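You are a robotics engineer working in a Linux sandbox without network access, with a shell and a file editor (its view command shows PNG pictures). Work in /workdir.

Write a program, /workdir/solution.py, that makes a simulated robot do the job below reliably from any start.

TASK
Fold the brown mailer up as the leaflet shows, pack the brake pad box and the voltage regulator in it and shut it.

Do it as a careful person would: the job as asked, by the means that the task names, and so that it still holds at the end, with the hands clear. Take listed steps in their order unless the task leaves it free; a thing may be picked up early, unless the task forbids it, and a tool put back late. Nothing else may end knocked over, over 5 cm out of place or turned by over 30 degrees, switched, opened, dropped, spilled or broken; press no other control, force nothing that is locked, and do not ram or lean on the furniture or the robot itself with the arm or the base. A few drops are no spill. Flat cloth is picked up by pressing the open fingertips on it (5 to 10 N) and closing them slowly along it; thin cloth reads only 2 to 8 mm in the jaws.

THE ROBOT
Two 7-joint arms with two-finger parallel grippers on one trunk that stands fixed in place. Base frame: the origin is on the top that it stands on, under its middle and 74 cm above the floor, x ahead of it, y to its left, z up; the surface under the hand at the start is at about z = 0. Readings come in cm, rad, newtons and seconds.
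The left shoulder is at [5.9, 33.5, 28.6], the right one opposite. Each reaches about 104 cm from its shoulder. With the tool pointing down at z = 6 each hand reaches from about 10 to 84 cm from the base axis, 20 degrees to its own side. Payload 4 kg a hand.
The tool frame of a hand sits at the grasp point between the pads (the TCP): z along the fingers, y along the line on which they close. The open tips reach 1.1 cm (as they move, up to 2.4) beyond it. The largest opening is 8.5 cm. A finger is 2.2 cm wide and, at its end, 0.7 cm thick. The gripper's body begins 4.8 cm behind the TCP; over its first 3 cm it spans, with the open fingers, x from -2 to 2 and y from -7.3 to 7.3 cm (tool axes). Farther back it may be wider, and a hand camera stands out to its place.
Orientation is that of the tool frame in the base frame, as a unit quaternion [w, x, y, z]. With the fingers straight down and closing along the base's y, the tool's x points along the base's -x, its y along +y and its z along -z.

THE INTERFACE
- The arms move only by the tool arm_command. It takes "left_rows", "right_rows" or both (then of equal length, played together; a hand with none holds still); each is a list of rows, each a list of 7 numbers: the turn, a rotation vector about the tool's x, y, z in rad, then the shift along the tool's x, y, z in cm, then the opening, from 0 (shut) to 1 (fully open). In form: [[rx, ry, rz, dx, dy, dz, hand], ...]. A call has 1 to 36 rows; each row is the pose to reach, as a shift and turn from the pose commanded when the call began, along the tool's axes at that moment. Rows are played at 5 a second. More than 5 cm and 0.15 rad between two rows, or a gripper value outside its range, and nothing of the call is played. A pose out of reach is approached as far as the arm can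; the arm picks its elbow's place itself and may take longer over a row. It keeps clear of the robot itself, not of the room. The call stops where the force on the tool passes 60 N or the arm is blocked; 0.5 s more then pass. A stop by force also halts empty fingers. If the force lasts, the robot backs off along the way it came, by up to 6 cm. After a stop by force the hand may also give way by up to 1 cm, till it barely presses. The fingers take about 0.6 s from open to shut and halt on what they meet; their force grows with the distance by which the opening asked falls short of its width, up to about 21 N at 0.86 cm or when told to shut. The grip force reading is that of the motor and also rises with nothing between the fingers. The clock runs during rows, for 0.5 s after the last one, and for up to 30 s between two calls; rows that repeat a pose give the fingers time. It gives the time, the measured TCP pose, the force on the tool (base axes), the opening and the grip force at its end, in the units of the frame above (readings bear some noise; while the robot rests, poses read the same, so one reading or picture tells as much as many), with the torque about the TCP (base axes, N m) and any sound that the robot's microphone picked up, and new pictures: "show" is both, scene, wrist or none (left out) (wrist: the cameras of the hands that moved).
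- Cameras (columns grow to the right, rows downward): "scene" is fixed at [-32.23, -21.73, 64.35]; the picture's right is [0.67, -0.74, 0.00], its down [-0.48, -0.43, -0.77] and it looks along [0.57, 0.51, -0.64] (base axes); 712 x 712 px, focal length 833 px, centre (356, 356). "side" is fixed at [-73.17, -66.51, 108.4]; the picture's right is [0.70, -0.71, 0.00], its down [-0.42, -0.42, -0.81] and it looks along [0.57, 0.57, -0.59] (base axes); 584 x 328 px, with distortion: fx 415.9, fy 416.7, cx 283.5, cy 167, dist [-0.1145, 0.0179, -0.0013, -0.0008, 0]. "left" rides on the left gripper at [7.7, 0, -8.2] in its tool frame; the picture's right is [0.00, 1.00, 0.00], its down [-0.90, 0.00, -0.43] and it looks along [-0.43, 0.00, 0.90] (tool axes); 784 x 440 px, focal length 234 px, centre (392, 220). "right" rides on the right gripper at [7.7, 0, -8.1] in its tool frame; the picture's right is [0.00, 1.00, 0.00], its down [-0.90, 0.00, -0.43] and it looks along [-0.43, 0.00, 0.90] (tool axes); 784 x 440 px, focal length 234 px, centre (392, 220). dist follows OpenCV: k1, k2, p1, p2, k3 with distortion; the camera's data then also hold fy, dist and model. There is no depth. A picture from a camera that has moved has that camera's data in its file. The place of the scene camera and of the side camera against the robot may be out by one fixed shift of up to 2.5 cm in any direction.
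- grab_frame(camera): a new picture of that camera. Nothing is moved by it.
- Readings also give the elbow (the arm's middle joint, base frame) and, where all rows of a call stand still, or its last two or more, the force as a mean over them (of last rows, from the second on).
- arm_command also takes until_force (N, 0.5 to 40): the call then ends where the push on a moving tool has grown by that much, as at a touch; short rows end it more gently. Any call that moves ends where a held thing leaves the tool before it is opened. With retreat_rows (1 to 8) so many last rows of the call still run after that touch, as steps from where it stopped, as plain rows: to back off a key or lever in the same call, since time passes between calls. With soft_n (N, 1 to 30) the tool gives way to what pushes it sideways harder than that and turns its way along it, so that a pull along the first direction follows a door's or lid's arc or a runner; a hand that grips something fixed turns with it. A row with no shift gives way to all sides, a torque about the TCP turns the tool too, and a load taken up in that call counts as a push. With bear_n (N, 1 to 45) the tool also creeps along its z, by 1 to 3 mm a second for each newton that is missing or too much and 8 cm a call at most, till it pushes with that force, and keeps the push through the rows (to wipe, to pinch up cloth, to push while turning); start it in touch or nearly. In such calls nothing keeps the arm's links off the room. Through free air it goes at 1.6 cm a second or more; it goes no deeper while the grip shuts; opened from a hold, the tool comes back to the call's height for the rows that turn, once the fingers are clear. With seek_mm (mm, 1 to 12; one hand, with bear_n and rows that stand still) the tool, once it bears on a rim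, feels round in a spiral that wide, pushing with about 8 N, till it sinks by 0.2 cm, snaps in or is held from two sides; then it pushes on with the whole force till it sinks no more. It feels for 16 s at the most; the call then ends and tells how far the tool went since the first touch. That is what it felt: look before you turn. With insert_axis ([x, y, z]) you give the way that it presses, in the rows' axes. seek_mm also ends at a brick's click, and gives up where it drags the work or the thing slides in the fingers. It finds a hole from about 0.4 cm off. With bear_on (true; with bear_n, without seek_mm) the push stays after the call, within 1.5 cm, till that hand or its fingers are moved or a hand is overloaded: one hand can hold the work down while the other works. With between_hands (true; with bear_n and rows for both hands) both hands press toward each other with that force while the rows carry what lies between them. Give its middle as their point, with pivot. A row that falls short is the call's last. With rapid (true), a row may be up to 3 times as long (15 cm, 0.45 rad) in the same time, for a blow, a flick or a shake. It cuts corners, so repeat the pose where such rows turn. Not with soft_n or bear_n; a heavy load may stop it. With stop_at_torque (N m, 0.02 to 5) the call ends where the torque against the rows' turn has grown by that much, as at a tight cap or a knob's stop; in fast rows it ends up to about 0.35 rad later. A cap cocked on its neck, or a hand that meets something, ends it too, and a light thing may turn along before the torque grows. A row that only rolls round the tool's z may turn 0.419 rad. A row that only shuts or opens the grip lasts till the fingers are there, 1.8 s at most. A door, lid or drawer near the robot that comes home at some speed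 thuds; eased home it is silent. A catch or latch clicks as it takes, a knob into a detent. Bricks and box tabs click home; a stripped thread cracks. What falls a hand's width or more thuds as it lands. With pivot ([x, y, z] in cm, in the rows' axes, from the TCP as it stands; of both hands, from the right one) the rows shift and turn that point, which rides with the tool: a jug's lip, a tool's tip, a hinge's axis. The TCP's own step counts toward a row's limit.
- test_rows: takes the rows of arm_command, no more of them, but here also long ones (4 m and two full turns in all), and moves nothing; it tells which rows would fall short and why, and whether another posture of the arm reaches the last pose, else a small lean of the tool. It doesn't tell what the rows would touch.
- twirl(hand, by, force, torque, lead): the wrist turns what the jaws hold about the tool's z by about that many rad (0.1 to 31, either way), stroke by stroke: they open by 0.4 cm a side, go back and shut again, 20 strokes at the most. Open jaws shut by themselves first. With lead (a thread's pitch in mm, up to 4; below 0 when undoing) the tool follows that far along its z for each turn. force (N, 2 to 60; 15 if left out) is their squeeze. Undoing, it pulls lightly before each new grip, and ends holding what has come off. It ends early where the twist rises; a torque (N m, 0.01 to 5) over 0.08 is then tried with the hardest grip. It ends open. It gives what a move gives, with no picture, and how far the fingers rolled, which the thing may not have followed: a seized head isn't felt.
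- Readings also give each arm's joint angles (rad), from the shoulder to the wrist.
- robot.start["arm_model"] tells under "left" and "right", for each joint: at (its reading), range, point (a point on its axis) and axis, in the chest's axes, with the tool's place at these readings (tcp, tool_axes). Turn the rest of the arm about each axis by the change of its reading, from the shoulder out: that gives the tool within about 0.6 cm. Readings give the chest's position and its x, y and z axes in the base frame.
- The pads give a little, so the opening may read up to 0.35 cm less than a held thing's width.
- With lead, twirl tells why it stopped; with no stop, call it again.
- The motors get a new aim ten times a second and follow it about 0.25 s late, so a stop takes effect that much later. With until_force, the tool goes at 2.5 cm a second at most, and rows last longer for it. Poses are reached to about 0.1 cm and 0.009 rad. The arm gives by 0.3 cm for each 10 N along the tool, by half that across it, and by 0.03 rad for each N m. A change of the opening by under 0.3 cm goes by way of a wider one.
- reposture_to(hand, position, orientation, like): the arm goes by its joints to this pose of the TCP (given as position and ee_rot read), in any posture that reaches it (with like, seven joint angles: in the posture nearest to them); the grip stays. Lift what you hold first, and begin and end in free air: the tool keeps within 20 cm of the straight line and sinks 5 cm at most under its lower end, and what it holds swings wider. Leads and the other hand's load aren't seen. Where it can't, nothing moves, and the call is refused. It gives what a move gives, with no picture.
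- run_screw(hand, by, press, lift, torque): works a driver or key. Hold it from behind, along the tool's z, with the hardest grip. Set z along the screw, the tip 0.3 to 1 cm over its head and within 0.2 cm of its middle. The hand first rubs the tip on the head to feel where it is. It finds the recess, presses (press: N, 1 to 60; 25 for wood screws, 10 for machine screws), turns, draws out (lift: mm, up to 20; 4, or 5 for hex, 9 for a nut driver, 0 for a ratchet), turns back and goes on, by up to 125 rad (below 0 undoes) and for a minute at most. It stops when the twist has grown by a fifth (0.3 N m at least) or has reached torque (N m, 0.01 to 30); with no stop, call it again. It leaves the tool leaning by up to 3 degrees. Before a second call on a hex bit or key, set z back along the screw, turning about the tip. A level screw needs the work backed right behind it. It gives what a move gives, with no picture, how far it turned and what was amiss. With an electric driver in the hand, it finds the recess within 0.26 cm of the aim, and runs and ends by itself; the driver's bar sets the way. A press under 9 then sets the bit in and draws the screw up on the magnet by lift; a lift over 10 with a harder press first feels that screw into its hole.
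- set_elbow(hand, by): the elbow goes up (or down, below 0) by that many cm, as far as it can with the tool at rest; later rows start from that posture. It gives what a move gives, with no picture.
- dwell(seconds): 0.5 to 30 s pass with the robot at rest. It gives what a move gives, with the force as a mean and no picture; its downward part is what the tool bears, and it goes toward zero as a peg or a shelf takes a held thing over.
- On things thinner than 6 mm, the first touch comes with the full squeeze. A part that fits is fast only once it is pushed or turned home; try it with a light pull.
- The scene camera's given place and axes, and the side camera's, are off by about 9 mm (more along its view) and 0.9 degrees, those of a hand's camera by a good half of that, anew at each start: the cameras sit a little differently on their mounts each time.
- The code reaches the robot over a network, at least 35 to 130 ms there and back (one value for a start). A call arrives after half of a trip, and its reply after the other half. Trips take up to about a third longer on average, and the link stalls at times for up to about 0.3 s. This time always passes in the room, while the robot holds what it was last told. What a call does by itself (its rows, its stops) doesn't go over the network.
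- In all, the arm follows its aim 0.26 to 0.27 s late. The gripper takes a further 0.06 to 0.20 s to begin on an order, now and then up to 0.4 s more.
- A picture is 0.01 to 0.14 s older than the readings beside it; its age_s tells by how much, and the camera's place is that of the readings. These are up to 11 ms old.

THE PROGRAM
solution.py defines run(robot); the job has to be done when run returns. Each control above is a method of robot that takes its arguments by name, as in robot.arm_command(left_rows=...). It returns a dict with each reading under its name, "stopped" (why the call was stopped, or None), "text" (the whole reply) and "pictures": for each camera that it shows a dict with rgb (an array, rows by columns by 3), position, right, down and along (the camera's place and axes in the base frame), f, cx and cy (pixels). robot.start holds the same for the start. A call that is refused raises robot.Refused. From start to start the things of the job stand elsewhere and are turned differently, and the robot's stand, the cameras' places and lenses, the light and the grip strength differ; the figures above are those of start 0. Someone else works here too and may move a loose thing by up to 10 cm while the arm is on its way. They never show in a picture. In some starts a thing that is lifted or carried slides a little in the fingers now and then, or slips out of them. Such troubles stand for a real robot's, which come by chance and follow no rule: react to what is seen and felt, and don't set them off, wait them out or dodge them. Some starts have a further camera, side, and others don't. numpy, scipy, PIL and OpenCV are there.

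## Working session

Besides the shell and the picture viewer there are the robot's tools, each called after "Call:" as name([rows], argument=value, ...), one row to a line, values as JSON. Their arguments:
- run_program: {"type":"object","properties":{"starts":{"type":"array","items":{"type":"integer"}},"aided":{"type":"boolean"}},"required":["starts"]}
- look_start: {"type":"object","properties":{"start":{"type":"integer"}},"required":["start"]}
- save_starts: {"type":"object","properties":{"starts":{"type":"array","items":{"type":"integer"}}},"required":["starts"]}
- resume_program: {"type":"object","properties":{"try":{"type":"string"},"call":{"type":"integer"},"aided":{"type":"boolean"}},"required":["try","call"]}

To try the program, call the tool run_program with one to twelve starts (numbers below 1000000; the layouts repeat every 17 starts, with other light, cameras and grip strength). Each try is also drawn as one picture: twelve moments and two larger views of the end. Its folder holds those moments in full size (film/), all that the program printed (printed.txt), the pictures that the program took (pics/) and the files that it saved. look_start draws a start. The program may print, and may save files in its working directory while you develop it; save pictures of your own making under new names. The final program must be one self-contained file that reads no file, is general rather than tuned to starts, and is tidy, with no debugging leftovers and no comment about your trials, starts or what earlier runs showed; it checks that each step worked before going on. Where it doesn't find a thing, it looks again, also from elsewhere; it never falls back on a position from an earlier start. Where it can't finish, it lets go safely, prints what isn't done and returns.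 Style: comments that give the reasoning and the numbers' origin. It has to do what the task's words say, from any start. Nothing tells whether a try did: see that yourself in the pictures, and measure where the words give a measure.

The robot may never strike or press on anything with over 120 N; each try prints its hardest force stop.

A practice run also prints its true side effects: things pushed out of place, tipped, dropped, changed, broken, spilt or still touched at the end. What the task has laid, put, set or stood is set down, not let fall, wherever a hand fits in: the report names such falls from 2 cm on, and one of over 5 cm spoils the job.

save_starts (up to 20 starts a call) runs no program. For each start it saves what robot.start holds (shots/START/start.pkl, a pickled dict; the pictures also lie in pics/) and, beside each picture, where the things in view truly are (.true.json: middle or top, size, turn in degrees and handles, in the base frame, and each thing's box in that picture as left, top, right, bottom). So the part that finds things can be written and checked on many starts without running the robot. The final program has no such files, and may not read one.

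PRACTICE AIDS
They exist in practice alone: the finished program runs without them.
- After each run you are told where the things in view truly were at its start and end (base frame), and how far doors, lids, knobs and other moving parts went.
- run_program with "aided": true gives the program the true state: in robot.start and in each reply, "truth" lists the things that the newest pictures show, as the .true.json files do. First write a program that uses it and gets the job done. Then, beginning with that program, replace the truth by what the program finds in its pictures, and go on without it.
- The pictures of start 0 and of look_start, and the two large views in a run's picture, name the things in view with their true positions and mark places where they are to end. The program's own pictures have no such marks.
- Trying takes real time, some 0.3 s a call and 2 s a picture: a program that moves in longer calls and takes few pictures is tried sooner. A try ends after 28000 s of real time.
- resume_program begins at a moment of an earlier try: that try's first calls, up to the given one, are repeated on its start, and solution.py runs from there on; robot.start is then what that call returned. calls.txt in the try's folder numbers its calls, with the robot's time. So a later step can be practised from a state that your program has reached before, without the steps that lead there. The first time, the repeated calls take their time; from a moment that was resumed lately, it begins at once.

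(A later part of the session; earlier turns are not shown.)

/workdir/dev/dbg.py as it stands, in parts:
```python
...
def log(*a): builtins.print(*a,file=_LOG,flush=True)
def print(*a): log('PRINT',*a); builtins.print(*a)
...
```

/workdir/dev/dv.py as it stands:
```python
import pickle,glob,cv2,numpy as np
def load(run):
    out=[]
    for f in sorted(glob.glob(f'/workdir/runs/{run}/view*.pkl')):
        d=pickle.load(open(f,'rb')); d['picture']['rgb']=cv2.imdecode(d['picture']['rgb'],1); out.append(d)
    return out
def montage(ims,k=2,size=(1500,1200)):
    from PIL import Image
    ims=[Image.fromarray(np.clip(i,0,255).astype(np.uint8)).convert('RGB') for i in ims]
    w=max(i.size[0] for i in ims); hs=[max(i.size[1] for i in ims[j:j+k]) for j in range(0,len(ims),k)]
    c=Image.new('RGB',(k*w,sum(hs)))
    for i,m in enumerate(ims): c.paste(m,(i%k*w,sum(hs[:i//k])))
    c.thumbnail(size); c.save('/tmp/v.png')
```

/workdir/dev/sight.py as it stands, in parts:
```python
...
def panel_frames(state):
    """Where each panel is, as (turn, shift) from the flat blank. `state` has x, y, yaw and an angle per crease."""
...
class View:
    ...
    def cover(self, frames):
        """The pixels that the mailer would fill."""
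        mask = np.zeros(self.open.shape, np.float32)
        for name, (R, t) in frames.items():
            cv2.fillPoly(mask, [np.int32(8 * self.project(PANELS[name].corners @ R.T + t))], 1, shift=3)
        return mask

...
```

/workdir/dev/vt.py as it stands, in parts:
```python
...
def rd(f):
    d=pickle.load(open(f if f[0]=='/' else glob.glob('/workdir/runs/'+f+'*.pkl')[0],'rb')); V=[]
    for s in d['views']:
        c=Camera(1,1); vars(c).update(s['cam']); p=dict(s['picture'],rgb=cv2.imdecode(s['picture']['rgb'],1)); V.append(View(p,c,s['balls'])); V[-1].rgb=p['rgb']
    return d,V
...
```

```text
truly, at the end (base frame, cm): brown mailer middle [24.7, 19.2, 0.2], turned -90.0 degrees; brake pad box middle [25.0, 23.2, 1.2], turned -1.0 degrees; brown mailer inside top [25.1, 19.2, 0.3], turned -90.0 degrees; voltage regulator middle [24.7, 16.0, 1.2], turned 180.0 degrees; red plug middle [23.2, -11.4, 0.7], turned -90.0 degrees; red plug middle [23.2, -16.6, 0.7], turned -90.0 degrees; brown mailer left wall top middle [24.7, 27.8, 6.4], turned to 93.4 degrees (shut 90.0, open 0.0); brown mailer right wall top middle [24.7, 10.7, 6.4], turned to 92.5 degrees (shut 90.0, open 0.0); blue plug middle [23.2, -19.9, 0.7], turned -90.0 degrees; brown mailer left back ear middle [27.5, 27.8, 3.1], turned to 89.5 degrees (shut 90.0, open 0.0); brown mailer right back ear middle [27.6, 10.7, 3.1], turned to 89.5 degrees (shut 90.0, open 0.0); brown mailer left outer wall middle [24.7, 28.1, 3.3], turned to 89.6 degrees (shut 90.0, open 0.0); blue plug middle [23.2, -25.1, 0.7], turned -90.0 degrees; brown mailer right outer wall middle [24.7, 10.4, 3.3], turned to 89.6 degrees (shut 90.0, open 0.0); brown mailer left lid wing middle [24.9, 26.5, 4.0], turned to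 100.7 degrees (shut 90.0, open 0.0); brown mailer left inner wall middle [24.7, 27.4, 3.3], turned to 85.9 degrees (shut 90.0, open 0.0)
truly, parts that move: brown mailer right lid wing turns from 90 (shut) to 0 (open) degrees: 0 at the start, 0 to 172 on the way, 101.3 at the end; brown mailer tuck flap turns from 90 (shut) to 0 (open) degrees: -0 at the start, -27.4 to 109.4 on the way, 88.1 at the end; brown mailer lid turns from 90 (shut) to 0 (open) degrees: -0 at the start, -47 to 91.5 on the way, 91.4 at the end; brown mailer right back ear turns from 90 (shut) to 0 (open) degrees: 0 at the start, -59.5 to 172 on the way, 89.5 at the end; brown mailer back wall turns from 90 (shut) to 0 (open) degrees: -0 at the start, -0.1 to 158.4 on the way, 91.2 at the end; brown mailer left lid wing turns from 90 (shut) to 0 (open) degrees: 0 at the start, -0.3 to 172 on the way, 100.7 at the end; brown mailer left back ear turns from 90 (shut) to 0 (open) degrees: 0 at the start, -59.5 to 172 on the way, 89.5 at the end; brown mailer right inner wall turns from 90 (shut) to 0 (open) degrees: -0 at the start, -0 to 108.5 on the way, 86.8 at the end
The mailer is folded, packed and shut.

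start 40: the program ran to its end; ended at 1178 s after 439 calls; force stops 0; side effects: none; picture: runs/059_start40/film.png
truly, at the start (base frame, cm): brown mailer middle [12.8, 15.7, 0.2], turned -85.0 degrees; brake pad box middle [31.0, -2.2, 0.9], turned -40.0 degrees; brown mailer inside top [13.2, 15.7, 0.3], turned -85.0 degrees; voltage regulator middle [18.7, 42.0, 0.9], turned 27.0 degrees; mailer leaflet middle [51.2, 18.5, 13.3], turned -87.0 degrees; brown mailer right lid wing middle [30.0, 7.0, 0.2], turned to 0.0 degrees (shut 90.0, open 0.0); brown mailer tuck flap middle [37.0, 17.6, 0.2], turned to -0.0 degrees (shut 90.0, open 0.0); brown mailer right back ear middle [21.8, 5.6, 0.2], turned to 0.0 degrees (shut 90.0, open 0.0); brown mailer lid middle [29.2, 17.0, 0.2], turned to -0.0 degrees (shut 90.0, open 0.0); red plug middle [23.2, -11.4, 0.7], turned -90.0 degrees; brown mailer back wall middle [21.1, 16.4, 0.2], turned to -0.0 degrees (shut 90.0, open 0.0); brown mailer right wall top middle [14.1, 0.3, 0.2], turned to -0.0 degrees (shut 90.0, open 0.0); red plug middle [23.2, -16.6, 0.7], turned -90.0 degrees; brown mailer right outer wall middle [13.8, 3.7, 0.2], turned to -0.0 degrees (shut 90.0, open 0.0); brown mailer right inner wall middle [14.3, -3.1, 0.2], turned to -0.0 degrees (shut 90.0, open 0.0); brown mailer left lid wing middle [28.4, 27.0, 0.2], turned to 0.0 degrees (shut 90.0, open 0.0)
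truly, at the end (base frame, cm): brown mailer middle [24.5, 19.2, 0.2], turned -90.0 degrees; brake pad box middle [24.9, 22.9, 1.2], turned 1.0 degrees; brown mailer inside top [24.9, 19.2, 0.3], turned -90.0 degrees; voltage regulator middle [26.0, 15.8, 1.2], turned 0.0 degrees; red plug middle [23.2, -11.4, 0.7], turned -90.0 degrees; red plug middle [23.2, -16.6, 0.7], turned -90.0 degrees; brown mailer right wall top middle [24.5, 10.7, 6.4], turned to 92.5 degrees (shut 90.0, open 0.0); brown mailer left wall top middle [24.4, 27.8, 6.4], turned to 92.8 degrees (shut 90.0, open 0.0); blue plug middle [23.2, -19.9, 0.7], turned -90.0 degrees; brown mailer right back ear middle [27.3, 10.7, 3.1], turned to 89.5 degrees (shut 90.0, open 0.0); blue plug middle [23.2, -25.1, 0.7], turned -90.0 degrees; brown mailer left back ear middle [27.3, 27.8, 3.1], turned to 89.5 degrees (shut 90.0, open 0.0); brown mailer right outer wall middle [24.5, 10.4, 3.3], turned to 89.6 degrees (shut 90.0, open 0.0); brown mailer left outer wall middle [24.4, 28.1, 3.3], turned to 89.6 degrees (shut 90.0, open 0.0); brown mailer right inner wall middle [24.5, 11.1, 3.4], turned to 86.9 degrees (shut 90.0, open 0.0); brown mailer right lid wing middle [24.6, 12.0, 4.0], turned to 101.3 degrees (shut 90.0, open 0.0)
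truly, parts that move: brown mailer right lid wing turns from 90 (shut) to 0 (open) degrees: 0 at the start, 0 to 172 on the way, 101.3 at the end; brown mailer tuck flap turns from 90 (shut) to 0 (open) degrees: -0 at the start, -28.1 to 113 on the way, 88.1 at the end; brown mailer right back ear turns from 90 (shut) to 0 (open) degrees: 0 at the start, -55.1 to 172 on the way, 89.5 at the end; brown mailer lid turns from 90 (shut) to 0 (open) degrees: -0 at the start, -45.5 to 91.5 on the way, 91.4 at the end; brown mailer back wall turns from 90 (shut) to 0 (open) degrees: -0 at the start, -0.1 to 157.2 on the way, 91.2 at the end; brown mailer right wall top turns from 90 (shut) to 0 (open) degrees: -0 at the start, -0 to 93.1 on the way, 92.5 at the end; brown mailer right outer wall turns from 90 (shut) to 0 (open) degrees: -0 at the start, -0 to 90.5 on the way, 89.6 at the end; brown mailer right inner wall turns from 90 (shut) to 0 (open) degrees: -0 at the start, -0 to 109.4 on the way, 86.9 at the end
The mailer is folded, packed and shut.

start 41: the program ran to its end; ended at 1198 s after 446 calls; force stops 0; side effects: none; picture: runs/059_start41/film.png
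truly, at the start (base frame, cm): brown mailer middle [9.0, 14.6, 0.2], turned -91.0 degrees; brake pad box middle [27.0, -3.2, 0.9], turned -22.0 degrees; brown mailer inside top [9.4, 14.6, 0.3], turned -91.0 degrees; voltage regulator middle [26.6, 44.3, 0.9], turned 151.0 degrees; mailer leaflet middle [50.0, 21.8, 13.3], turned -89.0 degrees; brown mailer right lid wing middle [25.3, 4.3, 0.2], turned to 0.0 degrees (shut 90.0, open 0.0); brown mailer tuck flap middle [33.2, 14.2, 0.2], turned to -0.0 degrees (shut 90.0, open 0.0); red plug middle [23.2, -11.4, 0.7], turned -90.0 degrees; brown mailer lid middle [25.5, 14.3, 0.2], turned to -0.0 degrees (shut 90.0, open 0.0); brown mailer right back ear middle [17.0, 3.7, 0.2], turned to 0.0 degrees (shut 90.0, open 0.0); red plug middle [23.2, -16.6, 0.7], turned -90.0 degrees; brown mailer back wall middle [17.3, 14.5, 0.2], turned to -0.0 degrees (shut 90.0, open 0.0); blue plug middle [23.2, -19.9, 0.7], turned -90.0 degrees; brown mailer left lid wing middle [25.6, 24.3, 0.2], turned to 0.0 degrees (shut 90.0, open 0.0); brown mailer right outer wall middle [8.8, 2.6, 0.2], turned to -0.0 degrees (shut 90.0, open 0.0); brown mailer right wall top middle [8.7, -0.9, 0.2], turned to -0.0 degrees (shut 90.0, open 0.0)
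truly, at the end (base frame, cm): brown mailer middle [24.5, 18.8, 0.2], turned -90.0 degrees; brake pad box middle [24.7, 22.7, 1.2], turned 0.0 degrees; brown mailer inside top [24.9, 18.8, 0.3], turned -90.0 degrees; voltage regulator middle [24.4, 15.2, 1.2], turned 180.0 degrees; red plug middle [23.2, -11.4, 0.7], turned -90.0 degrees; red plug middle [23.2, -16.6, 0.7], turned -90.0 degrees; brown mailer right wall top middle [24.5, 10.3, 6.4], turned to 93.5 degrees (shut 90.0, open 0.0); blue plug middle [23.2, -19.9, 0.7], turned -90.0 degrees; brown mailer left wall top middle [24.5, 27.3, 6.4], turned to 93.3 degrees (shut 90.0, open 0.0); brown mailer right back ear middle [27.3, 10.3, 3.1], turned to 89.5 degrees (shut 90.0, open 0.0); brown mailer right outer wall middle [24.5, 9.9, 3.3], turned to 89.6 degrees (shut 90.0, open 0.0); blue plug middle [23.2, -25.1, 0.7], turned -90.0 degrees; brown mailer right lid wing middle [24.6, 11.3, 3.9], turned to 94.7 degrees (shut 90.0, open 0.0); brown mailer left back ear middle [27.3, 27.3, 3.1], turned to 89.5 degrees (shut 90.0, open 0.0); brown mailer right inner wall middle [24.5, 10.6, 3.3], turned to 85.8 degrees (shut 90.0, open 0.0); brown mailer left outer wall middle [24.5, 27.6, 3.3], turned to 89.6 degrees (shut 90.0, open 0.0)
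truly, parts that move: brown mailer right lid wing turns from 90 (shut) to 0 (open) degrees: 0 at the start, -0.1 to 172 on the way, 94.7 at the end; brown mailer tuck flap turns from 90 (shut) to 0 (open) degrees: -0 at the start, -28.2 to 112.6 on the way, 88.1 at the end; brown mailer lid turns from 90 (shut) to 0 (open) degrees: -0 at the start, -45.2 to 91.5 on the way, 91.4 at the end; brown mailer right back ear turns from 90 (shut) to 0 (open) degrees: 0 at the start, -54.8 to 172 on the way, 89.5 at the end; brown mailer back wall turns from 90 (shut) to 0 (open) degrees: -0 at the start, -0.1 to 157.3 on the way, 91.2 at the end; brown mailer left lid wing turns from 90 (shut) to 0 (open) degrees: 0 at the start, 0 to 172 on the way, 101.3 at the end; brown mailer right outer wall turns from 90 (shut) to 0 (open) degrees: -0 at the start, -0 to 90.7 on the way, 89.6 at the end; brown mailer right wall top turns from 90 (shut) to 0 (open) degrees: -0 at the start, -0 to 94.5 on the way, 93.5 at the end
Trying to set the voltage regulator aside: stopped in row 10 (left hand): the held thing left the tool; the commanded pose is now the measured one
The mailer is folded, packed and shut.

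start 42: the program ran to its end; ended at 1199 s after 439 calls; force stops 0; side effects: none; picture: runs/059_start42/film.png
truly, at the start (base frame, cm): brown mailer middle [9.8, 16.9, 0.2], turned -64.0 degrees; brake pad box middle [31.9, -1.0, 0.9], turned 85.0 degrees; brown mailer inside top [10.1, 17.1, 0.3], turned -64.0 degrees; voltage regulator middle [30.6, 38.1, 0.9], turned -52.0 degrees; mailer leaflet middle [51.5, 20.9, 13.3], turned -81.0 degrees; brown mailer right lid wing middle [28.9, 15.2, 0.2], turned to 0.0 degrees (shut 90.0, open 0.0); brown mailer right back ear middle [21.8, 10.9, 0.2], turned to 0.0 degrees (shut 90.0, open 0.0); brown mailer right inner wall middle [18.1, 0.0, 0.2], turned to -0.0 degrees (shut 90.0, open 0.0); red plug middle [23.2, -11.4, 0.7], turned -90.0 degrees; brown mailer right wall top middle [16.6, 3.0, 0.2], turned to -0.0 degrees (shut 90.0, open 0.0); brown mailer right outer wall middle [15.1, 6.2, 0.2], turned to -0.0 degrees (shut 90.0, open 0.0); brown mailer tuck flap middle [31.5, 27.7, 0.2], turned to -0.0 degrees (shut 90.0, open 0.0); brown mailer lid middle [24.5, 24.2, 0.2], turned to -0.0 degrees (shut 90.0, open 0.0); red plug middle [23.2, -16.6, 0.7], turned -90.0 degrees; brown mailer back wall middle [17.2, 20.6, 0.2], turned to -0.0 degrees (shut 90.0, open 0.0); brown mailer left lid wing middle [20.0, 33.2, 0.2], turned to 0.0 degrees (shut 90.0, open 0.0)
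truly, at the end (base frame, cm): brown mailer middle [24.6, 18.7, 0.2], turned -90.0 degrees; brake pad box middle [25.3, 22.8, 1.2], turned -180.0 degrees; brown mailer inside top [25.0, 18.7, 0.3], turned -90.0 degrees; voltage regulator middle [25.7, 15.5, 1.2], turned -1.0 degrees; brown mailer right lid wing middle [32.4, 8.7, 10.9], turned to -0.1 degrees (shut 90.0, open 0.0); brown mailer left lid wing middle [32.4, 28.7, 10.9], turned to 0.1 degrees (shut 90.0, open 0.0); brown mailer tuck flap middle [35.6, 18.7, 18.0], turned to 3.7 degrees (shut 90.0, open 0.0); red plug middle [23.2, -11.4, 0.7], turned -90.0 degrees; red plug middle [23.2, -16.6, 0.7], turned -90.0 degrees; brown mailer right wall top middle [24.6, 10.2, 6.4], turned to 92.1 degrees (shut 90.0, open 0.0); blue plug middle [23.2, -19.9, 0.7], turned -90.0 degrees; brown mailer left wall top middle [24.6, 27.3, 6.4], turned to 93.9 degrees (shut 90.0, open 0.0); brown mailer right back ear middle [27.7, 10.2, 3.3], turned to 89.4 degrees (shut 90.0, open 0.0); brown mailer lid middle [32.4, 18.7, 10.9], turned to -21.1 degrees (shut 90.0, open 0.0); brown mailer left back ear middle [27.7, 27.3, 3.3], turned to 89.4 degrees (shut 90.0, open 0.0); brown mailer right outer wall middle [24.6, 9.9, 3.3], turned to 89.5 degrees (shut 90.0, open 0.0)
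truly, parts that move: brown mailer right lid wing turns from 90 (shut) to 0 (open) degrees: 0 at the start, -0.1 to 0.2 on the way, -0.1 at the end; brown mailer right back ear turns from 90 (shut) to 0 (open) degrees: 0 at the start, -62.9 to 172 on the way, 89.4 at the end; brown mailer right inner wall turns from 90 (shut) to 0 (open) degrees: -0 at the start, -0 to 104.9 on the way, 87.2 at the end; brown mailer right wall top turns from 90 (shut) to 0 (open) degrees: -0 at the start, -0 to 96.3 on the way, 92.1 at the end; brown mailer right outer wall turns from 90 (shut) to 0 (open) degrees: -0 at the start, -0 to 90.7 on the way, 89.5 at the end; brown mailer tuck flap turns from 90 (shut) to 0 (open) degrees: -0 at the start, -28.1 to 74.1 on the way, 3.7 at the end; brown mailer lid turns from 90 (shut) to 0 (open) degrees: -0 at the start, -48 to 7.3 on the way, -21.1 at the end; brown mailer back wall turns from 90 (shut) to 0 (open) degrees: -0 at the start, -0.1 to 159.4 on the way, 85.2 at the end
Trying to set the brake pad box aside: stopped in row 10 (right hand): the held thing left the tool; the commanded pose is now the measured one
Trying to shut the lid: the fingers have missed the card
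Trying to shut the lid: the right arm does not reach its pose
Trying to shut the lid: the right arm does not reach its pose
Not done: shut the lid
```

```bash
cd /workdir/dev && ./L | cut -c1-200
```

```text
== 059_start19
 steps 0 23 41 55 151 | worst looks [(1.04, '167'), (3.13, '113'), (6.6, '126')] [(0.49, '126'), (0.73, '201'), (0.82, '157')]
 179 travel:359 R [23 27.5 24.6] err[0.89 -1.68 14.18] w0.00 right hand out of reach, approached as far as the arm can: row 7 (row 7: the arm would meet the other arm; short by 2.0 cm and 0.017 rad)
 180 travel:364 R [22.8 27.7 16.8] err[0.71 -1.52 6.48] w0.00 right hand out of reach, approached as far as the arm can: row 3 (row 3: the arm would meet the other arm; short by 2.9 cm and 0.017 rad)
PRINT Trying to fold up the front wall: the right arm does not reach its pose
 221 travel:359 R [23.4 26.4 24.6] err[0.69 -1.21 14.22] w0.02 right hand out of reach, approached as far as the arm can: row 6 (row 6: the arm would meet the other arm; short by 1.5 cm and 0.017 rad)
 222 travel:364 R [23.2 26.7 15.9] err[0.54 -0.93 5.49] w0.02 right hand out of reach, approached as far as the arm can: row 3 (row 3: the arm would meet the other arm; short by 1.9 cm and 0.0 rad)
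PRINT Trying to fold up the front wall: the right arm does not reach its pose
 249 travel:359 R [23.3 26.5 24.4] err[0.58 -1.1 14.02] w0.00 right hand out of reach, approached as far as the arm can: row 6 (row 6: the arm would meet the other arm; short by 1.2 cm and 0.017 rad)
 250 travel:364 R [23.1 26.8 16.4] err[0.4 -0.84 6.07] w0.00 right hand out of reach, approached as far as the arm can: row 3 (row 3: the arm would meet the other arm; short by 2.5 cm and 0.0 rad)
PRINT Trying to fold up the front wall: the right arm does not reach its pose
 252 park:319 R [23 26.8 23.5] err[-10.03 18.76 -8.46] rot0.31 w0.00 right hand out of reach, approached as far as the arm can: row 1 (row 1: the arm would meet the other arm; short by 0.5 cm and 0.0 
PRINT Not done: fold up the front wall; fold in the right front ear; fold in the right back ear; fold in the left front ear; fold in the left back ear; roll over the left side wall; roll over the righ
== 059_start2
 steps 0 23 47 61 157 | worst looks [(1.21, '173'), (3.26, '119'), (3.46, '132')] [(0.36, '132'), (0.62, '163'), (0.65, '234')]
 25 travel:359 R [33.3 7.7 31.9] err[2.78 -20.78 20.14] rot2.18 w8.50 right hand out of reach, approached as far as the arm can: row 1 (row 1: the arm would meet the other arm; short by 1.0 cm and 0.0
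PRINT Trying to set the brake pad box aside: the right arm does not reach its pose
 185 travel:359 R [22.1 28.2 24.6] err[0.75 -1.22 14.22] w0.00 right hand out of reach, approached as far as the arm can: row 7 (row 7: the arm would meet the other arm; short by 1.6 cm and 0.017 rad)
 186 travel:364 R [21.9 28.4 15.1] err[0.57 -1.01 4.71] w0.00 right hand out of reach, approached as far as the arm can: row 3 (row 3: the arm would meet the other arm; short by 0.9 cm and 0.0 rad)
PRINT Trying to fold up the front wall: the right arm does not reach its pose
 187 let_go:1399 R [21.8 28.4 19.9] err[0.08 0.05 -2.16] w0.00 right hand out of reach, approached as far as the arm can: row 7 (row 7: the arm would meet the other arm; short by 0.7 cm and 0.0 rad)
 188 park:319 R [21.8 28.4 19.9] err[-11.15 21.41 -12.12] rot0.35 w0.00 right hand out of reach, approached as far as the arm can: row 1 (row 1: the arm would meet the other arm; short by 2.0 cm and 0
 215 travel:359 R [22.2 28.4 24.3] err[0.83 -0.97 13.95] w0.00 right hand out of reach, approached as far as the arm can: row 7 (row 7: the arm would meet the other arm; short by 1.3 cm and 0.017 rad)
 216 travel:364 R [21.9 28.3 16.1] err[0.6 -1.02 5.7 ] w0.00 right hand out of reach, approached as far as the arm can: row 3 (row 3: the arm would meet the other arm; short by 2.4 cm and 0.0 rad)
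PRINT Trying to fold up the front wall: the right arm does not reach its pose
 217 let_go:1399 R [21.7 28.4 20 ] err[-0.09 0.09 -3.06] w0.00 right hand out of reach, approached as far as the arm can: row 6 (row 6: the arm would meet the other arm; short by 0.4 cm and 0.0 rad) t
 218 park:319 R [21.7 28.4 20 ] err[-11.29 21.38 -12.01] rot0.35 w0.00 right hand out of reach, approached as far as the arm can: row 1 (row 1: the arm would meet the other arm; short by 4.0 cm and 0.
 245 travel:359 R [22.1 28.3 24.5] err[0.68 -1 14.16] w0.01 right hand out of reach, approached as far as the arm can: row 7 (row 7: the arm would meet the other arm; short by 1.2 cm and 0.017 rad)
 246 travel:364 R [22.1 28.3 16.5] err[0.66 -0.98 6.12] w0.01 right hand out of reach, approached as far as the arm can: row 3 (row 3: the arm would meet the other arm; short by 2.8 cm and 0.0 rad) th
PRINT Trying to fold up the front wall: the right arm does not reach its pose
 247 let_go:1399 R [21.9 28.5 20.3] err[-0.06 0.18 -3.23] w0.01 right hand out of reach, approached as far as the arm can: row 6 (row 6: the arm would meet the other arm; short by 0.6 cm and 0.0 rad)
 248 park:319 R [21.9 28.5 20.2] err[-11.09 21.52 -11.78] rot0.34 w0.01 right hand out of reach, approached as far as the arm can: row 1 (row 1: the arm would meet the other arm; short by 3.9 cm and 0
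PRINT Not done: fold up the front wall; fold in the right front ear; fold in the right back ear; fold in the left front ear; fold in the left back ear; roll over the left side wall; roll over the righ
== 059_start33
 steps 0 24 34 48 148 182 192 203 240 251 366 407 443 462 | worst looks [(0.29, '80'), (0.43, '126'), (0.59, '148')] [(0.52, '126'), (0.74, '246'), (0.75, '113')]
PRINT Trying to fold up the back wall: stopped in row 14 (left hand): the held thing left the tool; the commanded pose is now the measured one
PRINT Trying to roll over the left side wall: the left side wall's tab did not click home
 293 travel:359 L [33.5 33.8 19.8] w8.48 | maile [49.4 18.7 13.3] -86.0
PRINT Trying to roll over the left side wall: the left side wall's tab did not click home
PRINT The mailer is folded, packed and shut.
== 059_start34
 steps 0 24 34 61 128 163 173 185 207 244 274 315 351 370 | worst looks [(0.35, '344'), (0.4, '385'), (0.41, '363')] [(0.61, '290'), (0.66, '106'), (0.72, '238')]
 373 travel:359 R [36.4 4.5 19.1] err[0.23 0.23 -0.09] w5.52 | maile [50.2 18. 13.3] -88.0
PRINT The mailer is folded, packed and shut.
== 059_start35
 steps 0 24 34 50 140 175 210 222 245 257 287 328 364 383 | worst looks [(0.16, '444'), (0.18, '344'), (0.18, '389')] [(0.37, '118'), (0.68, '216'), (0.73, '106')]
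 424 close_lid:1707 R [22.9 19 10.2] err[0.46 0.11 0.96] rot0.04 F[2 -4 17] w6.34 the right forearm leant on something, up to 14 N | box 24.2 19.0 0 L=42 T=115
PRINT The mailer is folded, packed and shut.
== 059_start36
 steps 0 23 41 55 143 | worst looks [(0.94, '159'), (3.87, '105'), (6.48, '118')] [(0.56, '118'), (0.57, '193'), (0.61, '203')]
 57 travel:359 R [29.1 49.6 24.2] err[0.02 -0.67 14.35] w8.50 right hand out of reach, approached as far as the arm can: row 11 (row 11: joint 4 at its end (1 is at the shoulder); short by 0.7 cm and 
 171 travel:359 R [23 27.5 24.7] err[0.81 -1.63 14.32] w0.00 right hand out of reach, approached as far as the arm can: row 7 (row 7: the arm would meet the other arm; short by 2.1 cm and 0.035 rad) |
 172 travel:364 R [23.1 27.6 16.9] err[0.85 -1.53 6.57] rot0.03 w0.00 right hand out of reach, approached as far as the arm can: row 3 (row 3: the arm would meet the other arm; short by 2.9 cm and 0.0
PRINT Trying to fold up the front wall: the right arm does not reach its pose
 214 travel:359 R [23.4 26.5 24.4] err[0.71 -1.15 14.02] w0.00 right hand out of reach, approached as far as the arm can: row 6 (row 6: the arm would meet the other arm; short by 1.4 cm and 0.017 rad)
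 215 travel:364 R [23.1 26.7 16.5] err[0.44 -0.95 6.12] w0.00 right hand out of reach, approached as far as the arm can: row 3 (row 3: the arm would meet the other arm; short by 2.5 cm and 0.0 rad)
PRINT Trying to fold up the front wall: the right arm does not reach its pose
 242 travel:359 R [23.2 26.6 24.5] err[0.5 -0.97 14.12] w0.00 right hand out of reach, approached as far as the arm can: row 6 (row 6: the arm would meet the other arm; short by 1.2 cm and 0.017 rad)
 243 travel:364 R [23.3 26.8 16.6] err[0.54 -0.8 6.2 ] w0.00 right hand out of reach, approached as far as the arm can: row 3 (row 3: the arm would meet the other arm; short by 2.5 cm and 0.0 rad)
PRINT Trying to fold up the front wall: the right arm does not reach its pose
PRINT Not done: fold up the front wall; fold in the right front ear; fold in the right back ear; fold in the left front ear; fold in the left back ear; roll over the left side wall; roll over the righ
== 059_start37
 steps 0 24 34 48 122 157 167 179 203 215 245 285 321 340 | worst looks [(0.23, '88'), (0.25, '62'), (0.36, '100')] [(0.71, '100'), (0.77, '62'), (0.79, '262')]
 382 close_lid:1707 R [21.8 18.8 8.5] err[-0.12 0.02 -0.27] F[2 0 4] w7.91 the right forearm leant on something, up to 21 N | L=83 T=96
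PRINT The mailer is folded, packed and shut.
== 059_start38
 steps 0 24 34 48 154 189 224 | worst looks [(0.15, '256'), (0.3, '132'), (2.91, '154')] [(0.55, '300'), (0.56, '230'), (0.56, '265')]
PRINT Trying to fold up the back wall: stopped in row 13 (left hand): the held thing left the tool; the commanded pose is now the measured one
 232 double_over:1606 R [30.6 4.8 3 ] w0.01 the right forearm leant on something, up to 5 N | B=55 rBe=71
PRINT Trying to fold in the right back ear: the right back ear did not fold
PRINT Trying to fold in the right back ear: the right back ear did not fold
PRINT Trying to fold in the right back ear: the right back ear did not fold
PRINT Not done: fold in the right back ear; fold in the left front ear; fold in the left back ear; roll over the left side wall; roll over the right side wall; pack the brake pad box; pack the voltage
== 059_start39
 steps 0 24 34 48 117 151 161 173 195 207 239 282 318 337 | worst looks [(0.29, '352'), (0.32, '398'), (0.33, '117')] [(0.47, '95'), (0.73, '370'), (0.77, '190')]
PRINT The mailer is folded, packed and shut.
== 059_start40
 steps 0 24 34 48 137 172 207 219 242 253 284 323 359 378 | worst looks [(0.29, '76'), (0.43, '115'), (0.44, '137')] [(0.66, '115'), (0.73, '151'), (0.73, '259')]
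PRINT The mailer is folded, packed and shut.
== 059_start41
 steps 0 24 34 76 143 177 212 224 247 258 289 329 365 384 | worst looks [(0.25, '109'), (0.35, '90'), (0.38, '121')] [(0.57, '121'), (0.7, '218'), (0.76, '253')]
PRINT Trying to set the voltage regulator aside: stopped in row 10 (left hand): the held thing left the tool; the commanded pose is now the measured one
 387 travel:359 R [35.9 3.9 19.1] w5.56 | maile [50.5 21.5 13.3] -90.0
PRINT The mailer is folded, packed and shut.
== 059_start42
 steps 0 24 59 73 140 175 185 221 243 255 285 327 363 382 | worst looks [(0.34, '406'), (0.34, '428'), (0.46, '193')] [(0.44, '412'), (0.46, '356'), (0.46, '434')]
PRINT Trying to set the brake pad box aside: stopped in row 10 (right hand): the held thing left the tool; the commanded pose is now the measured one
 385 travel:359 R [36.2 4.2 19.2] w5.52 | maile [52.1 18.8 13.3] -81.0
PRINT Trying to shut the lid: the fingers have missed the card
 414 take_tuck:1669 R [26.5 5 19.1] err[6.38 -1.13 1.99] rot0.54 w5.54 right hand out of reach, approached as far as the arm can: row 3 (row 3: joint 4 at its end (1 is at the shoulder); short by 0.5 
PRINT Trying to shut the lid: the right arm does not reach its pose
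 415 let_go:1399 R [26.6 4.6 19 ] err[0.13 6.56 -0.08] rot0.03 w7.13 STOP in row 4 (right hand): the arm was blocked (upper arm on something outside); the c the right upper arm leant on something, up 
 436 take_tuck:1669 R [26.1 4.8 19.1] err[6.4 -1.28 2.41] rot0.39 w5.47 right hand out of reach, approached as far as the arm can: row 2 (row 2: joint 4 at its end (1 is at the shoulder); short by 0.8
PRINT Trying to shut the lid: the right arm does not reach its pose
 437 let_go:1399 R [26.3 2.7 19 ] err[0.15 4.92 -0.08] w7.03 right hand out of reach, approached as far as the arm can: row 5 (row 5: joint 4 at its end (1 is at the shoulder); short by 0.8 cm and 0.0
PRINT Not done: shut the lid
```

```bash
cd /workdir/dev && ./L s34 370:432 | cut -c1-190; ./L s42 380:416 | cut -c1-190
```

```text
== 059_start34
STEP 370 shut the lid 990.2 2095
 373 travel:359 R [36.4 4.5 19.1] err[0.23 0.23 -0.09] w5.52 | maile [50.2 18. 13.3] -88.0
 376 LOOK q[0.79] 24.7 19.0 0 B=87 L=-25 T=3 ERR 0.25 0.21 0.26 L-4
 378 take_tuck:1669 R [36.6 6.1 18.9] w5.52
 379 pinch:1394 R [36.4 12 18.9] err[-0.3 -0.21 0.08] w0.29 | box 24.5 18.7 -0 T=1
 380 take_tuck:1671 R [32.7 12.2 20.2] w0.32 | box 24.4 18.8 1 tilt 1 B=88 L=-11
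 382 travel:359 L [32.8 37 11.7] err[-0.08 -0.15 -0.14] w0.00 | box 24.5 18.8 0 tilt 1
 385 LOOK q[0.86] 24.6 19.2 -0 ERR 0.15 0.40 -0.40
 386 approach:1360 L [32.7 37.2 11.8] w0.00 | box 24.4 18.8 0 tilt 1
 387 double_over:1606 L [28.1 31.5 12.7] F[1 2 0] w0.00 | box 24.0 18.6 1 tilt 1 L=-13 T=4 lW=50 brake [24.5 22.7 1.3] 0.0 volta [25.2 15.6 1.3] 1.0
 388 double_over:1607 L [30.7 25.9 12.2] F[2 2 -0] w0.72 | box 24.6 18.7 1 L=-9 T=1 lW=172
 389 double_over:1609 L [28.5 31.8 12.6] w6.02 | box 24.6 18.8 1 lW=101 brake [24.9 22.9 1.2] 0.0 volta [25.6 15.8 1.2] 0.0
 390 wings:1684 L [32.4 26 20.2] w3.02
 391 pinch:1394 L [32.4 26 20.2] w0.30 | box 24.5 18.8 1
 392 wings:1687 R [32.5 4.1 20.3] w3.03 | box 24.4 18.8 1
 393 double_over:1606 R [28.1 6.8 12.7] w0.00 | box 23.8 19.2 -1 tilt 1 L=-13 T=4 rW=54 brake [24.2 23.3 1.3] -1.0 volta [24.7 16.1 1.3] -1.0
 394 double_over:1607 R [30.8 12.6 12.2] w0.80 | box 24.6 18.9 0 L=-9 T=0 rW=172 brake [24.9 23. 1.2] 0.0 volta [25.5 15.9 1.2] 0.0
 395 double_over:1609 R [28.5 6.6 12.6] w5.97 | rW=102
 397 close_lid:1694 L [21.1 26 12.8] F[-1 -1 2] w0.28 | box 24.5 18.9 -0 B=90 L=32 T=90
 400 travel:359 R [26.5 19.1 18 ] w8.50 | box 24.6 18.9 -0
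 403 LOOK q[0.87] 24.8 19.1 -0 ERR 0.16 0.22 -0.23 lW-11 rW-10
 405 close_lid:1699 R [24.7 19.1 13.3] w8.50
 406 close_lid:1700 R [24.8 19.1 13.1] w7.13
 407 close_lid:1702 L [21 26 13] w0.79 | T=88
 408 close_lid:1703 L [21 34 13] w0.79 | box 24.7 18.9 0
 409 close_lid:1704 L [33.3 21.4 4.5] w0.00
 410 close_lid:1705 L [31.5 21.4 4.5] w0.00
 411 close_lid:1707 R [22.8 19.1 9.5] err[0.13 0.02 0.27] F[-0 -1 6] w5.86 | box 24.8 18.9 0 L=60 T=112
 412 close_lid:1707 R [21.8 19.1 12 ] w0.02 | box 24.7 18.9 0 F=86 L=78 T=98
 413 close_lid:1707 R [21.7 19.1 10.3] err[0.07 -0.02 1.03] F[-2 -6 19] w0.02 | box 24.7 18.9 -0
 414 close_lid:1708 R [21.7 19.1 10.4] err[0.08 -0.01 1.06] F[-1 -3 11] w0.02
 415 lift:299 R [21.7 19.1 17.8] err[-0.02 -0.02 -0.55] w0.02
 416 close_lid:1710 L [33.4 33 8.4] w0.00
 417 park:319 L [33.9 48 31.8] w0.00 | box 24.7 18.9 0
 418 park:319 R [32.7 -9.9 32.4] err[-0.34 0.12 0.41] w0.02 | box 24.7 18.9 -0
 431 LOOK q[0.88] 24.9 19.2 -0 L=78 ERR 0.17 0.33 0.13 T-11 lW-11 rW-11
PRINT The mailer is folded, packed and shut.
END 431 2445 F=86 B=91 L=78 T=98 lFe=90 rFe=90 lBe=90 rBe=90 lO=90 lT=94 lI=86 rO=90 rT=92 rI=87 lW=101 rW=101 x=25 y=19 yaw=-0
== 059_start42
 380 pack:1335 R [27.1 20.6 15 ] w8.50
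 381 ITEM 25.5 15.4 0 ERR [0.22 0.11] 1.0
STEP 382 shut the lid 1061.0 2224
 385 travel:359 R [36.2 4.2 19.2] w5.52 | maile [52.1 18.8 13.3] -81.0
 388 LOOK q[0.5, 0.5] 24.7 19.0 -0 B=94 L=-3 T=-2 ERR 0.12 0.27 -0.15 B+9 L+18 T-6
 390 take_tuck:1669 R [29.1 6.1 20.3] w5.52
 391 pinch:1394 R [29.2 12.2 20.4] w0.00
PRINT Trying to shut the lid: the fingers have missed the card
 392 let_go:1399 R [29.2 5.2 20.3] w0.00
 406 LOOK q[0.49, 0.51] 24.7 19.0 -0 L=-8 T=-2 ERR 0.12 0.34 0.05 B+10 L+13 T-6
 412 LOOK q[0.43, 0.44] 24.7 19.0 -0 B=97 L=31 T=6 ERR 0.10 0.26 0.07 B+12 L+52
 414 take_tuck:1669 R [26.5 5 19.1] err[6.38 -1.13 1.99] rot0.54 w5.54 right hand out of reach, approached as far as the arm can: row 3 (row 3: joint 4 at its end (1 is at the shoulder); sho
PRINT Trying to shut the lid: the right arm does not reach its pose
 415 let_go:1399 R [26.6 4.6 19 ] err[0.13 6.56 -0.08] rot0.03 w7.13 STOP in row 4 (right hand): the arm was blocked (upper arm on something outside); the c the right upper arm leant on some
 416 park:319 R [33 -10 32] w7.13 hardest press of base, trunk or arm so far: 60 N stops so far: 1
```

```bash
cd /workdir/dev && cat VL && ./VL 059_start42/look0388 059_start42/look0412
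```

```text
#!/usr/bin/env python3
exec(open('/workdir/dev/vt.py').read())
ims=[]
for f in sys.argv[1:]:
    d,V=rd(f); t={k:np.nan_to_num(v) for k,v in (d['truth'] or d.get('state') or {}).items()}; ims+=[overlay(v,t) for v in V]
montage(ims,1 if len(ims)==1 else 2 if len(ims)<5 else 3,(1800,1300))
```

View /tmp/v.png

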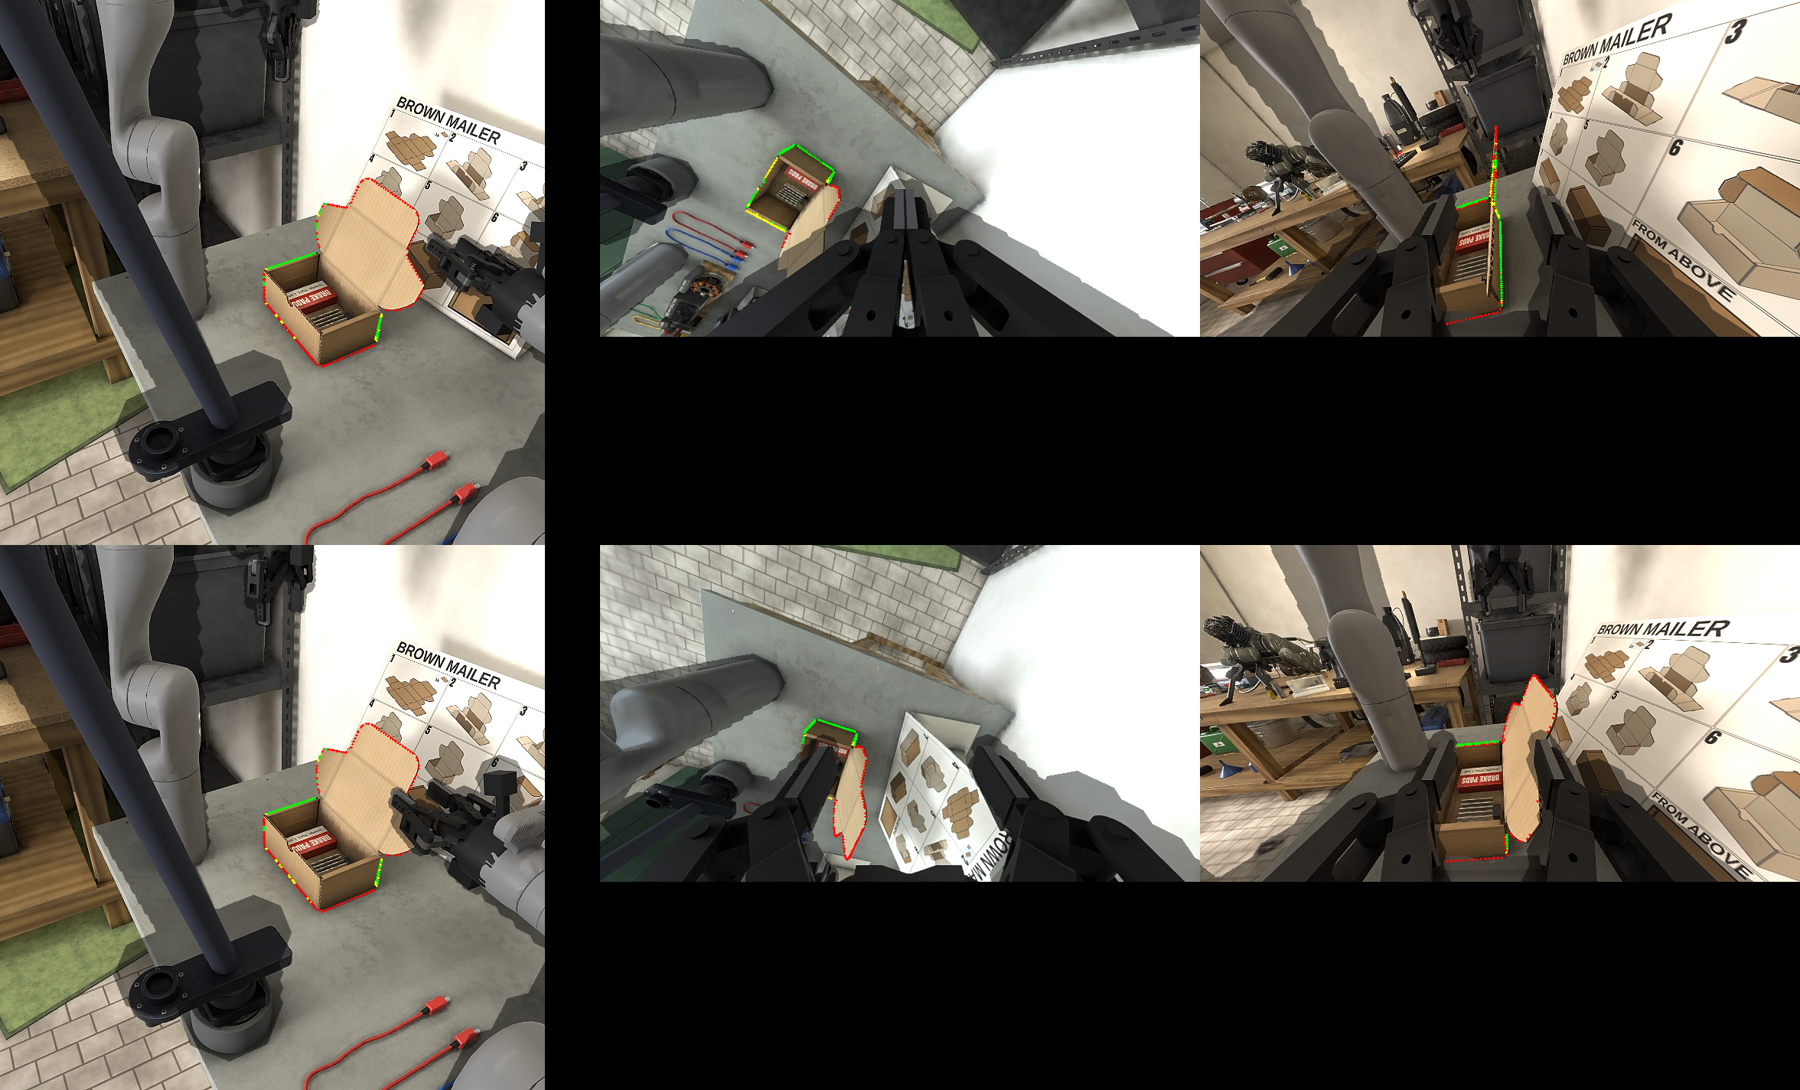

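```bash
cd /workdir/dev && cat vt.py | head -60; cat > /tmp/c.py <<'E'
exec(open('/workdir/dev/vt.py').read())
import glob
for f in ['059_start42/look0388','059_start42/look0412','059_start34/look0376','059_start39/look0343']:
  try: d,V=rd(f)
  except Exception as e: print(f,e); continue
  t={k:np.nan_to_num(v) for k,v in d['truth'].items()}
  fr=panel_frames(t)
  for v,s in zip(V,d['views']):
    rgb=cv2.imdecode(s['picture']['rgb'],1).astype(float)+4
    out=[]
    for n in ('lid','right outer wall','front wall'):
        m=(cv2.erode(v.cover({n:fr[n]}),np.ones((5,5)))*v.open)>0
        if m.sum()>20:
            c=np.median(rgb[m],0); l=np.log(c/v.camera.table); out.append(f'{n} {c-4} rb{l[0]-l[2]:.2f} gb{l[1]-l[2]:.2f}')
    print(f[4:],v.camera.table.round(),*out,sep=' | ')
E
python3 /tmp/c.py
```

```text
import os,sys,time,pickle,glob; os.chdir('/tmp')
for f in ('core','sight','paths','places','steps'): exec(compile(open(f'/workdir/dev/{f}.py').read(),f+'.py','exec'))
sys.path.insert(0,'/workdir/dev')
from dv import montage
def rd(f):
    d=pickle.load(open(f if f[0]=='/' else glob.glob('/workdir/runs/'+f+'*.pkl')[0],'rb')); V=[]
    for s in d['views']:
        c=Camera(1,1); vars(c).update(s['cam']); p=dict(s['picture'],rgb=cv2.imdecode(s['picture']['rgb'],1)); V.append(View(p,c,s['balls'])); V[-1].rgb=p['rgb']
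    return d,V
def overlay(v,state=None,zoom=1):
    im=v.rgb*(0.55+0.45*v.open[...,None])*1.2; im=cv2.resize(np.clip(im,0,255).astype(np.uint8),None,fx=zoom,fy=zoom,interpolation=cv2.INTER_CUBIC)
    if state:
        flat,p,n=v.outline(panel_frames(state)); m=v.card_edge(p,n,3)
        for q,e in zip(p,m): cv2.circle(im,tuple(np.int32(((q+.5)*zoom-.5)*4)),5,(0,255,0) if abs(e)<1 else (255,255,0) if abs(e)<2 else (255,0,0),-1,shift=2)
    return im
start42/look0388 | [123. 120. 110.] | lid [190. 160. 121.] rb0.33 gb0.18 | right outer wall [78. 61. 39.] rb0.54 gb0.33 | front wall [161. 132.  96.] rb0.39 gb0.22
start42/look0388 | [100. 104.  98.] | lid [185. 166. 131.] rb0.31 gb0.17 | right outer wall [67. 52. 31.] rb0.68 gb0.41 | front wall [82. 64. 42.] rb0.60 gb0.33
start42/look0388 | [120. 114. 101.] | right outer wall [72. 54. 34.] rb0.52 gb0.30 | front wall [49. 37. 21.] rb0.58 gb0.37
start42/look0412 | [123. 120. 110.] | lid [189. 160. 121.] rb0.32 gb0.18 | right outer wall [78. 61. 39.] rb0.54 gb0.33 | front wall [161. 131.  96.] rb0.39 gb0.21
start42/look0412 | [100. 104.  98.] | lid [173. 155. 123.] rb0.31 gb0.16 | right outer wall [53. 41. 25.] rb0.65 gb0.38 | front wall [72. 57. 37.] rb0.59 gb0.34
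start42/look0412 | [120. 114. 101.] | lid [184. 151. 110.] rb0.33 gb0.19 | right outer wall [78. 58. 35.] rb0.57 gb0.34 | front wall [54. 42. 28.] rb0.42 gb0.24
start34/look0376 | [110. 112. 103.] | lid [146. 126.  91.] rb0.40 gb0.23 | right outer wall [61. 49. 30.] rb0.59 gb0.36 | front wall [102.5  84.   58. ] rb0.48 gb0.27
start34/look0376 | [135. 133. 118.] | lid [181. 151. 107.] rb0.38 gb0.22 | right outer wall [84. 62. 36.] rb0.66 gb0.39 | front wall [89. 66. 38.] rb0.66 gb0.40
start34/look0376 | [131. 129. 116.] | lid [171. 144. 107.] rb0.33 gb0.18 | right outer wall [75. 56. 33.] rb0.63 gb0.38 | front wall [49. 36. 21.] rb0.62 gb0.36
start39/look0343 | [118. 118. 106.] | lid [172. 146. 103.] rb0.39 gb0.23 | right outer wall [71. 56. 34.] rb0.58 gb0.35 | front wall [144. 115.  78.] rb0.49 gb0.26
start39/look0343 | [116. 115. 102.] | lid [196. 164. 116.] rb0.38 gb0.21 | right outer wall [75. 54. 31.] rb0.68 gb0.38 | front wall [86. 64. 38.] rb0.63 gb0.36
start39/look0343 | [117. 118. 107.] | lid [156. 133.  97.] rb0.37 gb0.20 | right outer wall [66. 51. 30.] rb0.63 gb0.38
```

```bash
cd /workdir/dev && cat > /tmp/c.py <<'E'
exec(open('/workdir/dev/vt.py').read())
import random
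random.seed(1)
fs=[f for r in ('050','057','059') for f in glob.glob(f'/workdir/runs/{r}_*/look*.pkl')]
print(len(fs)); random.shuffle(fs)
I,O=[],[]
for f in fs[:260]:
  d,V=rd(f)
  if not d['truth'] or np.isnan([d['truth'][k] for k in ('lid','back wall','tuck')]).any(): continue
  t={k:np.nan_to_num(v) for k,v in d['truth'].items()}
  fr=panel_frames(t)
  for v in V:
    rgb=cv2.GaussianBlur(v.rgb.astype(np.float32)+4,(0,0),.8); l=np.log(rgb/v.camera.table)
    F=np.dstack([rgb[...,1],np.exp(l[...,1]),l[...,0]-l[...,2],l[...,0]+l[...,2]-2*l[...,1]])
    c=v.cover(fr)
    i=F[(cv2.erode(c,np.ones((9,9)))*v.open)>0]; o=F[((cv2.dilate(c,np.ones((41,41)))-cv2.dilate(c,np.ones((11,11))))*v.open)>0]
    if len(i)>50 and len(o)>50:
        I.append(i[np.random.randint(len(i),size=400)]); O.append(o[np.random.randint(len(o),size=400)])
I,O=np.vstack(I),np.vstack(O); np.savez('/tmp/col.npz',I=I,O=O)
im=[]
for k,hi in ((0,260),(1,2.6)):
    h=[np.histogram2d(A[:,2],A[:,k],(130,130),((-.3,1),(0,hi)))[0][::-1] for A in (I,O)]
    a=np.dstack([np.log1p(h[1]),np.log1p(h[1])*.6+np.log1p(h[0])*.3,np.log1p(h[0])])*36
    a=cv2.resize(np.clip(a,0,255).astype(np.uint8),None,fx=5,fy=5,interpolation=0)
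    for y in range(0,650,50): a[y,::4]=255; a[::4,y]=255; cv2.putText(a,f'{1-y/500:.1f}',(0,y+12),0,.4,(255,255,255)); cv2.putText(a,f'{y/650*hi:.1f}',(y,645),0,.4,(255,255,255))
    im.append(a)
cv2.imwrite('/tmp/v.png',np.hstack(im))
E
python3 /tmp/c.py
```

```text
821
```

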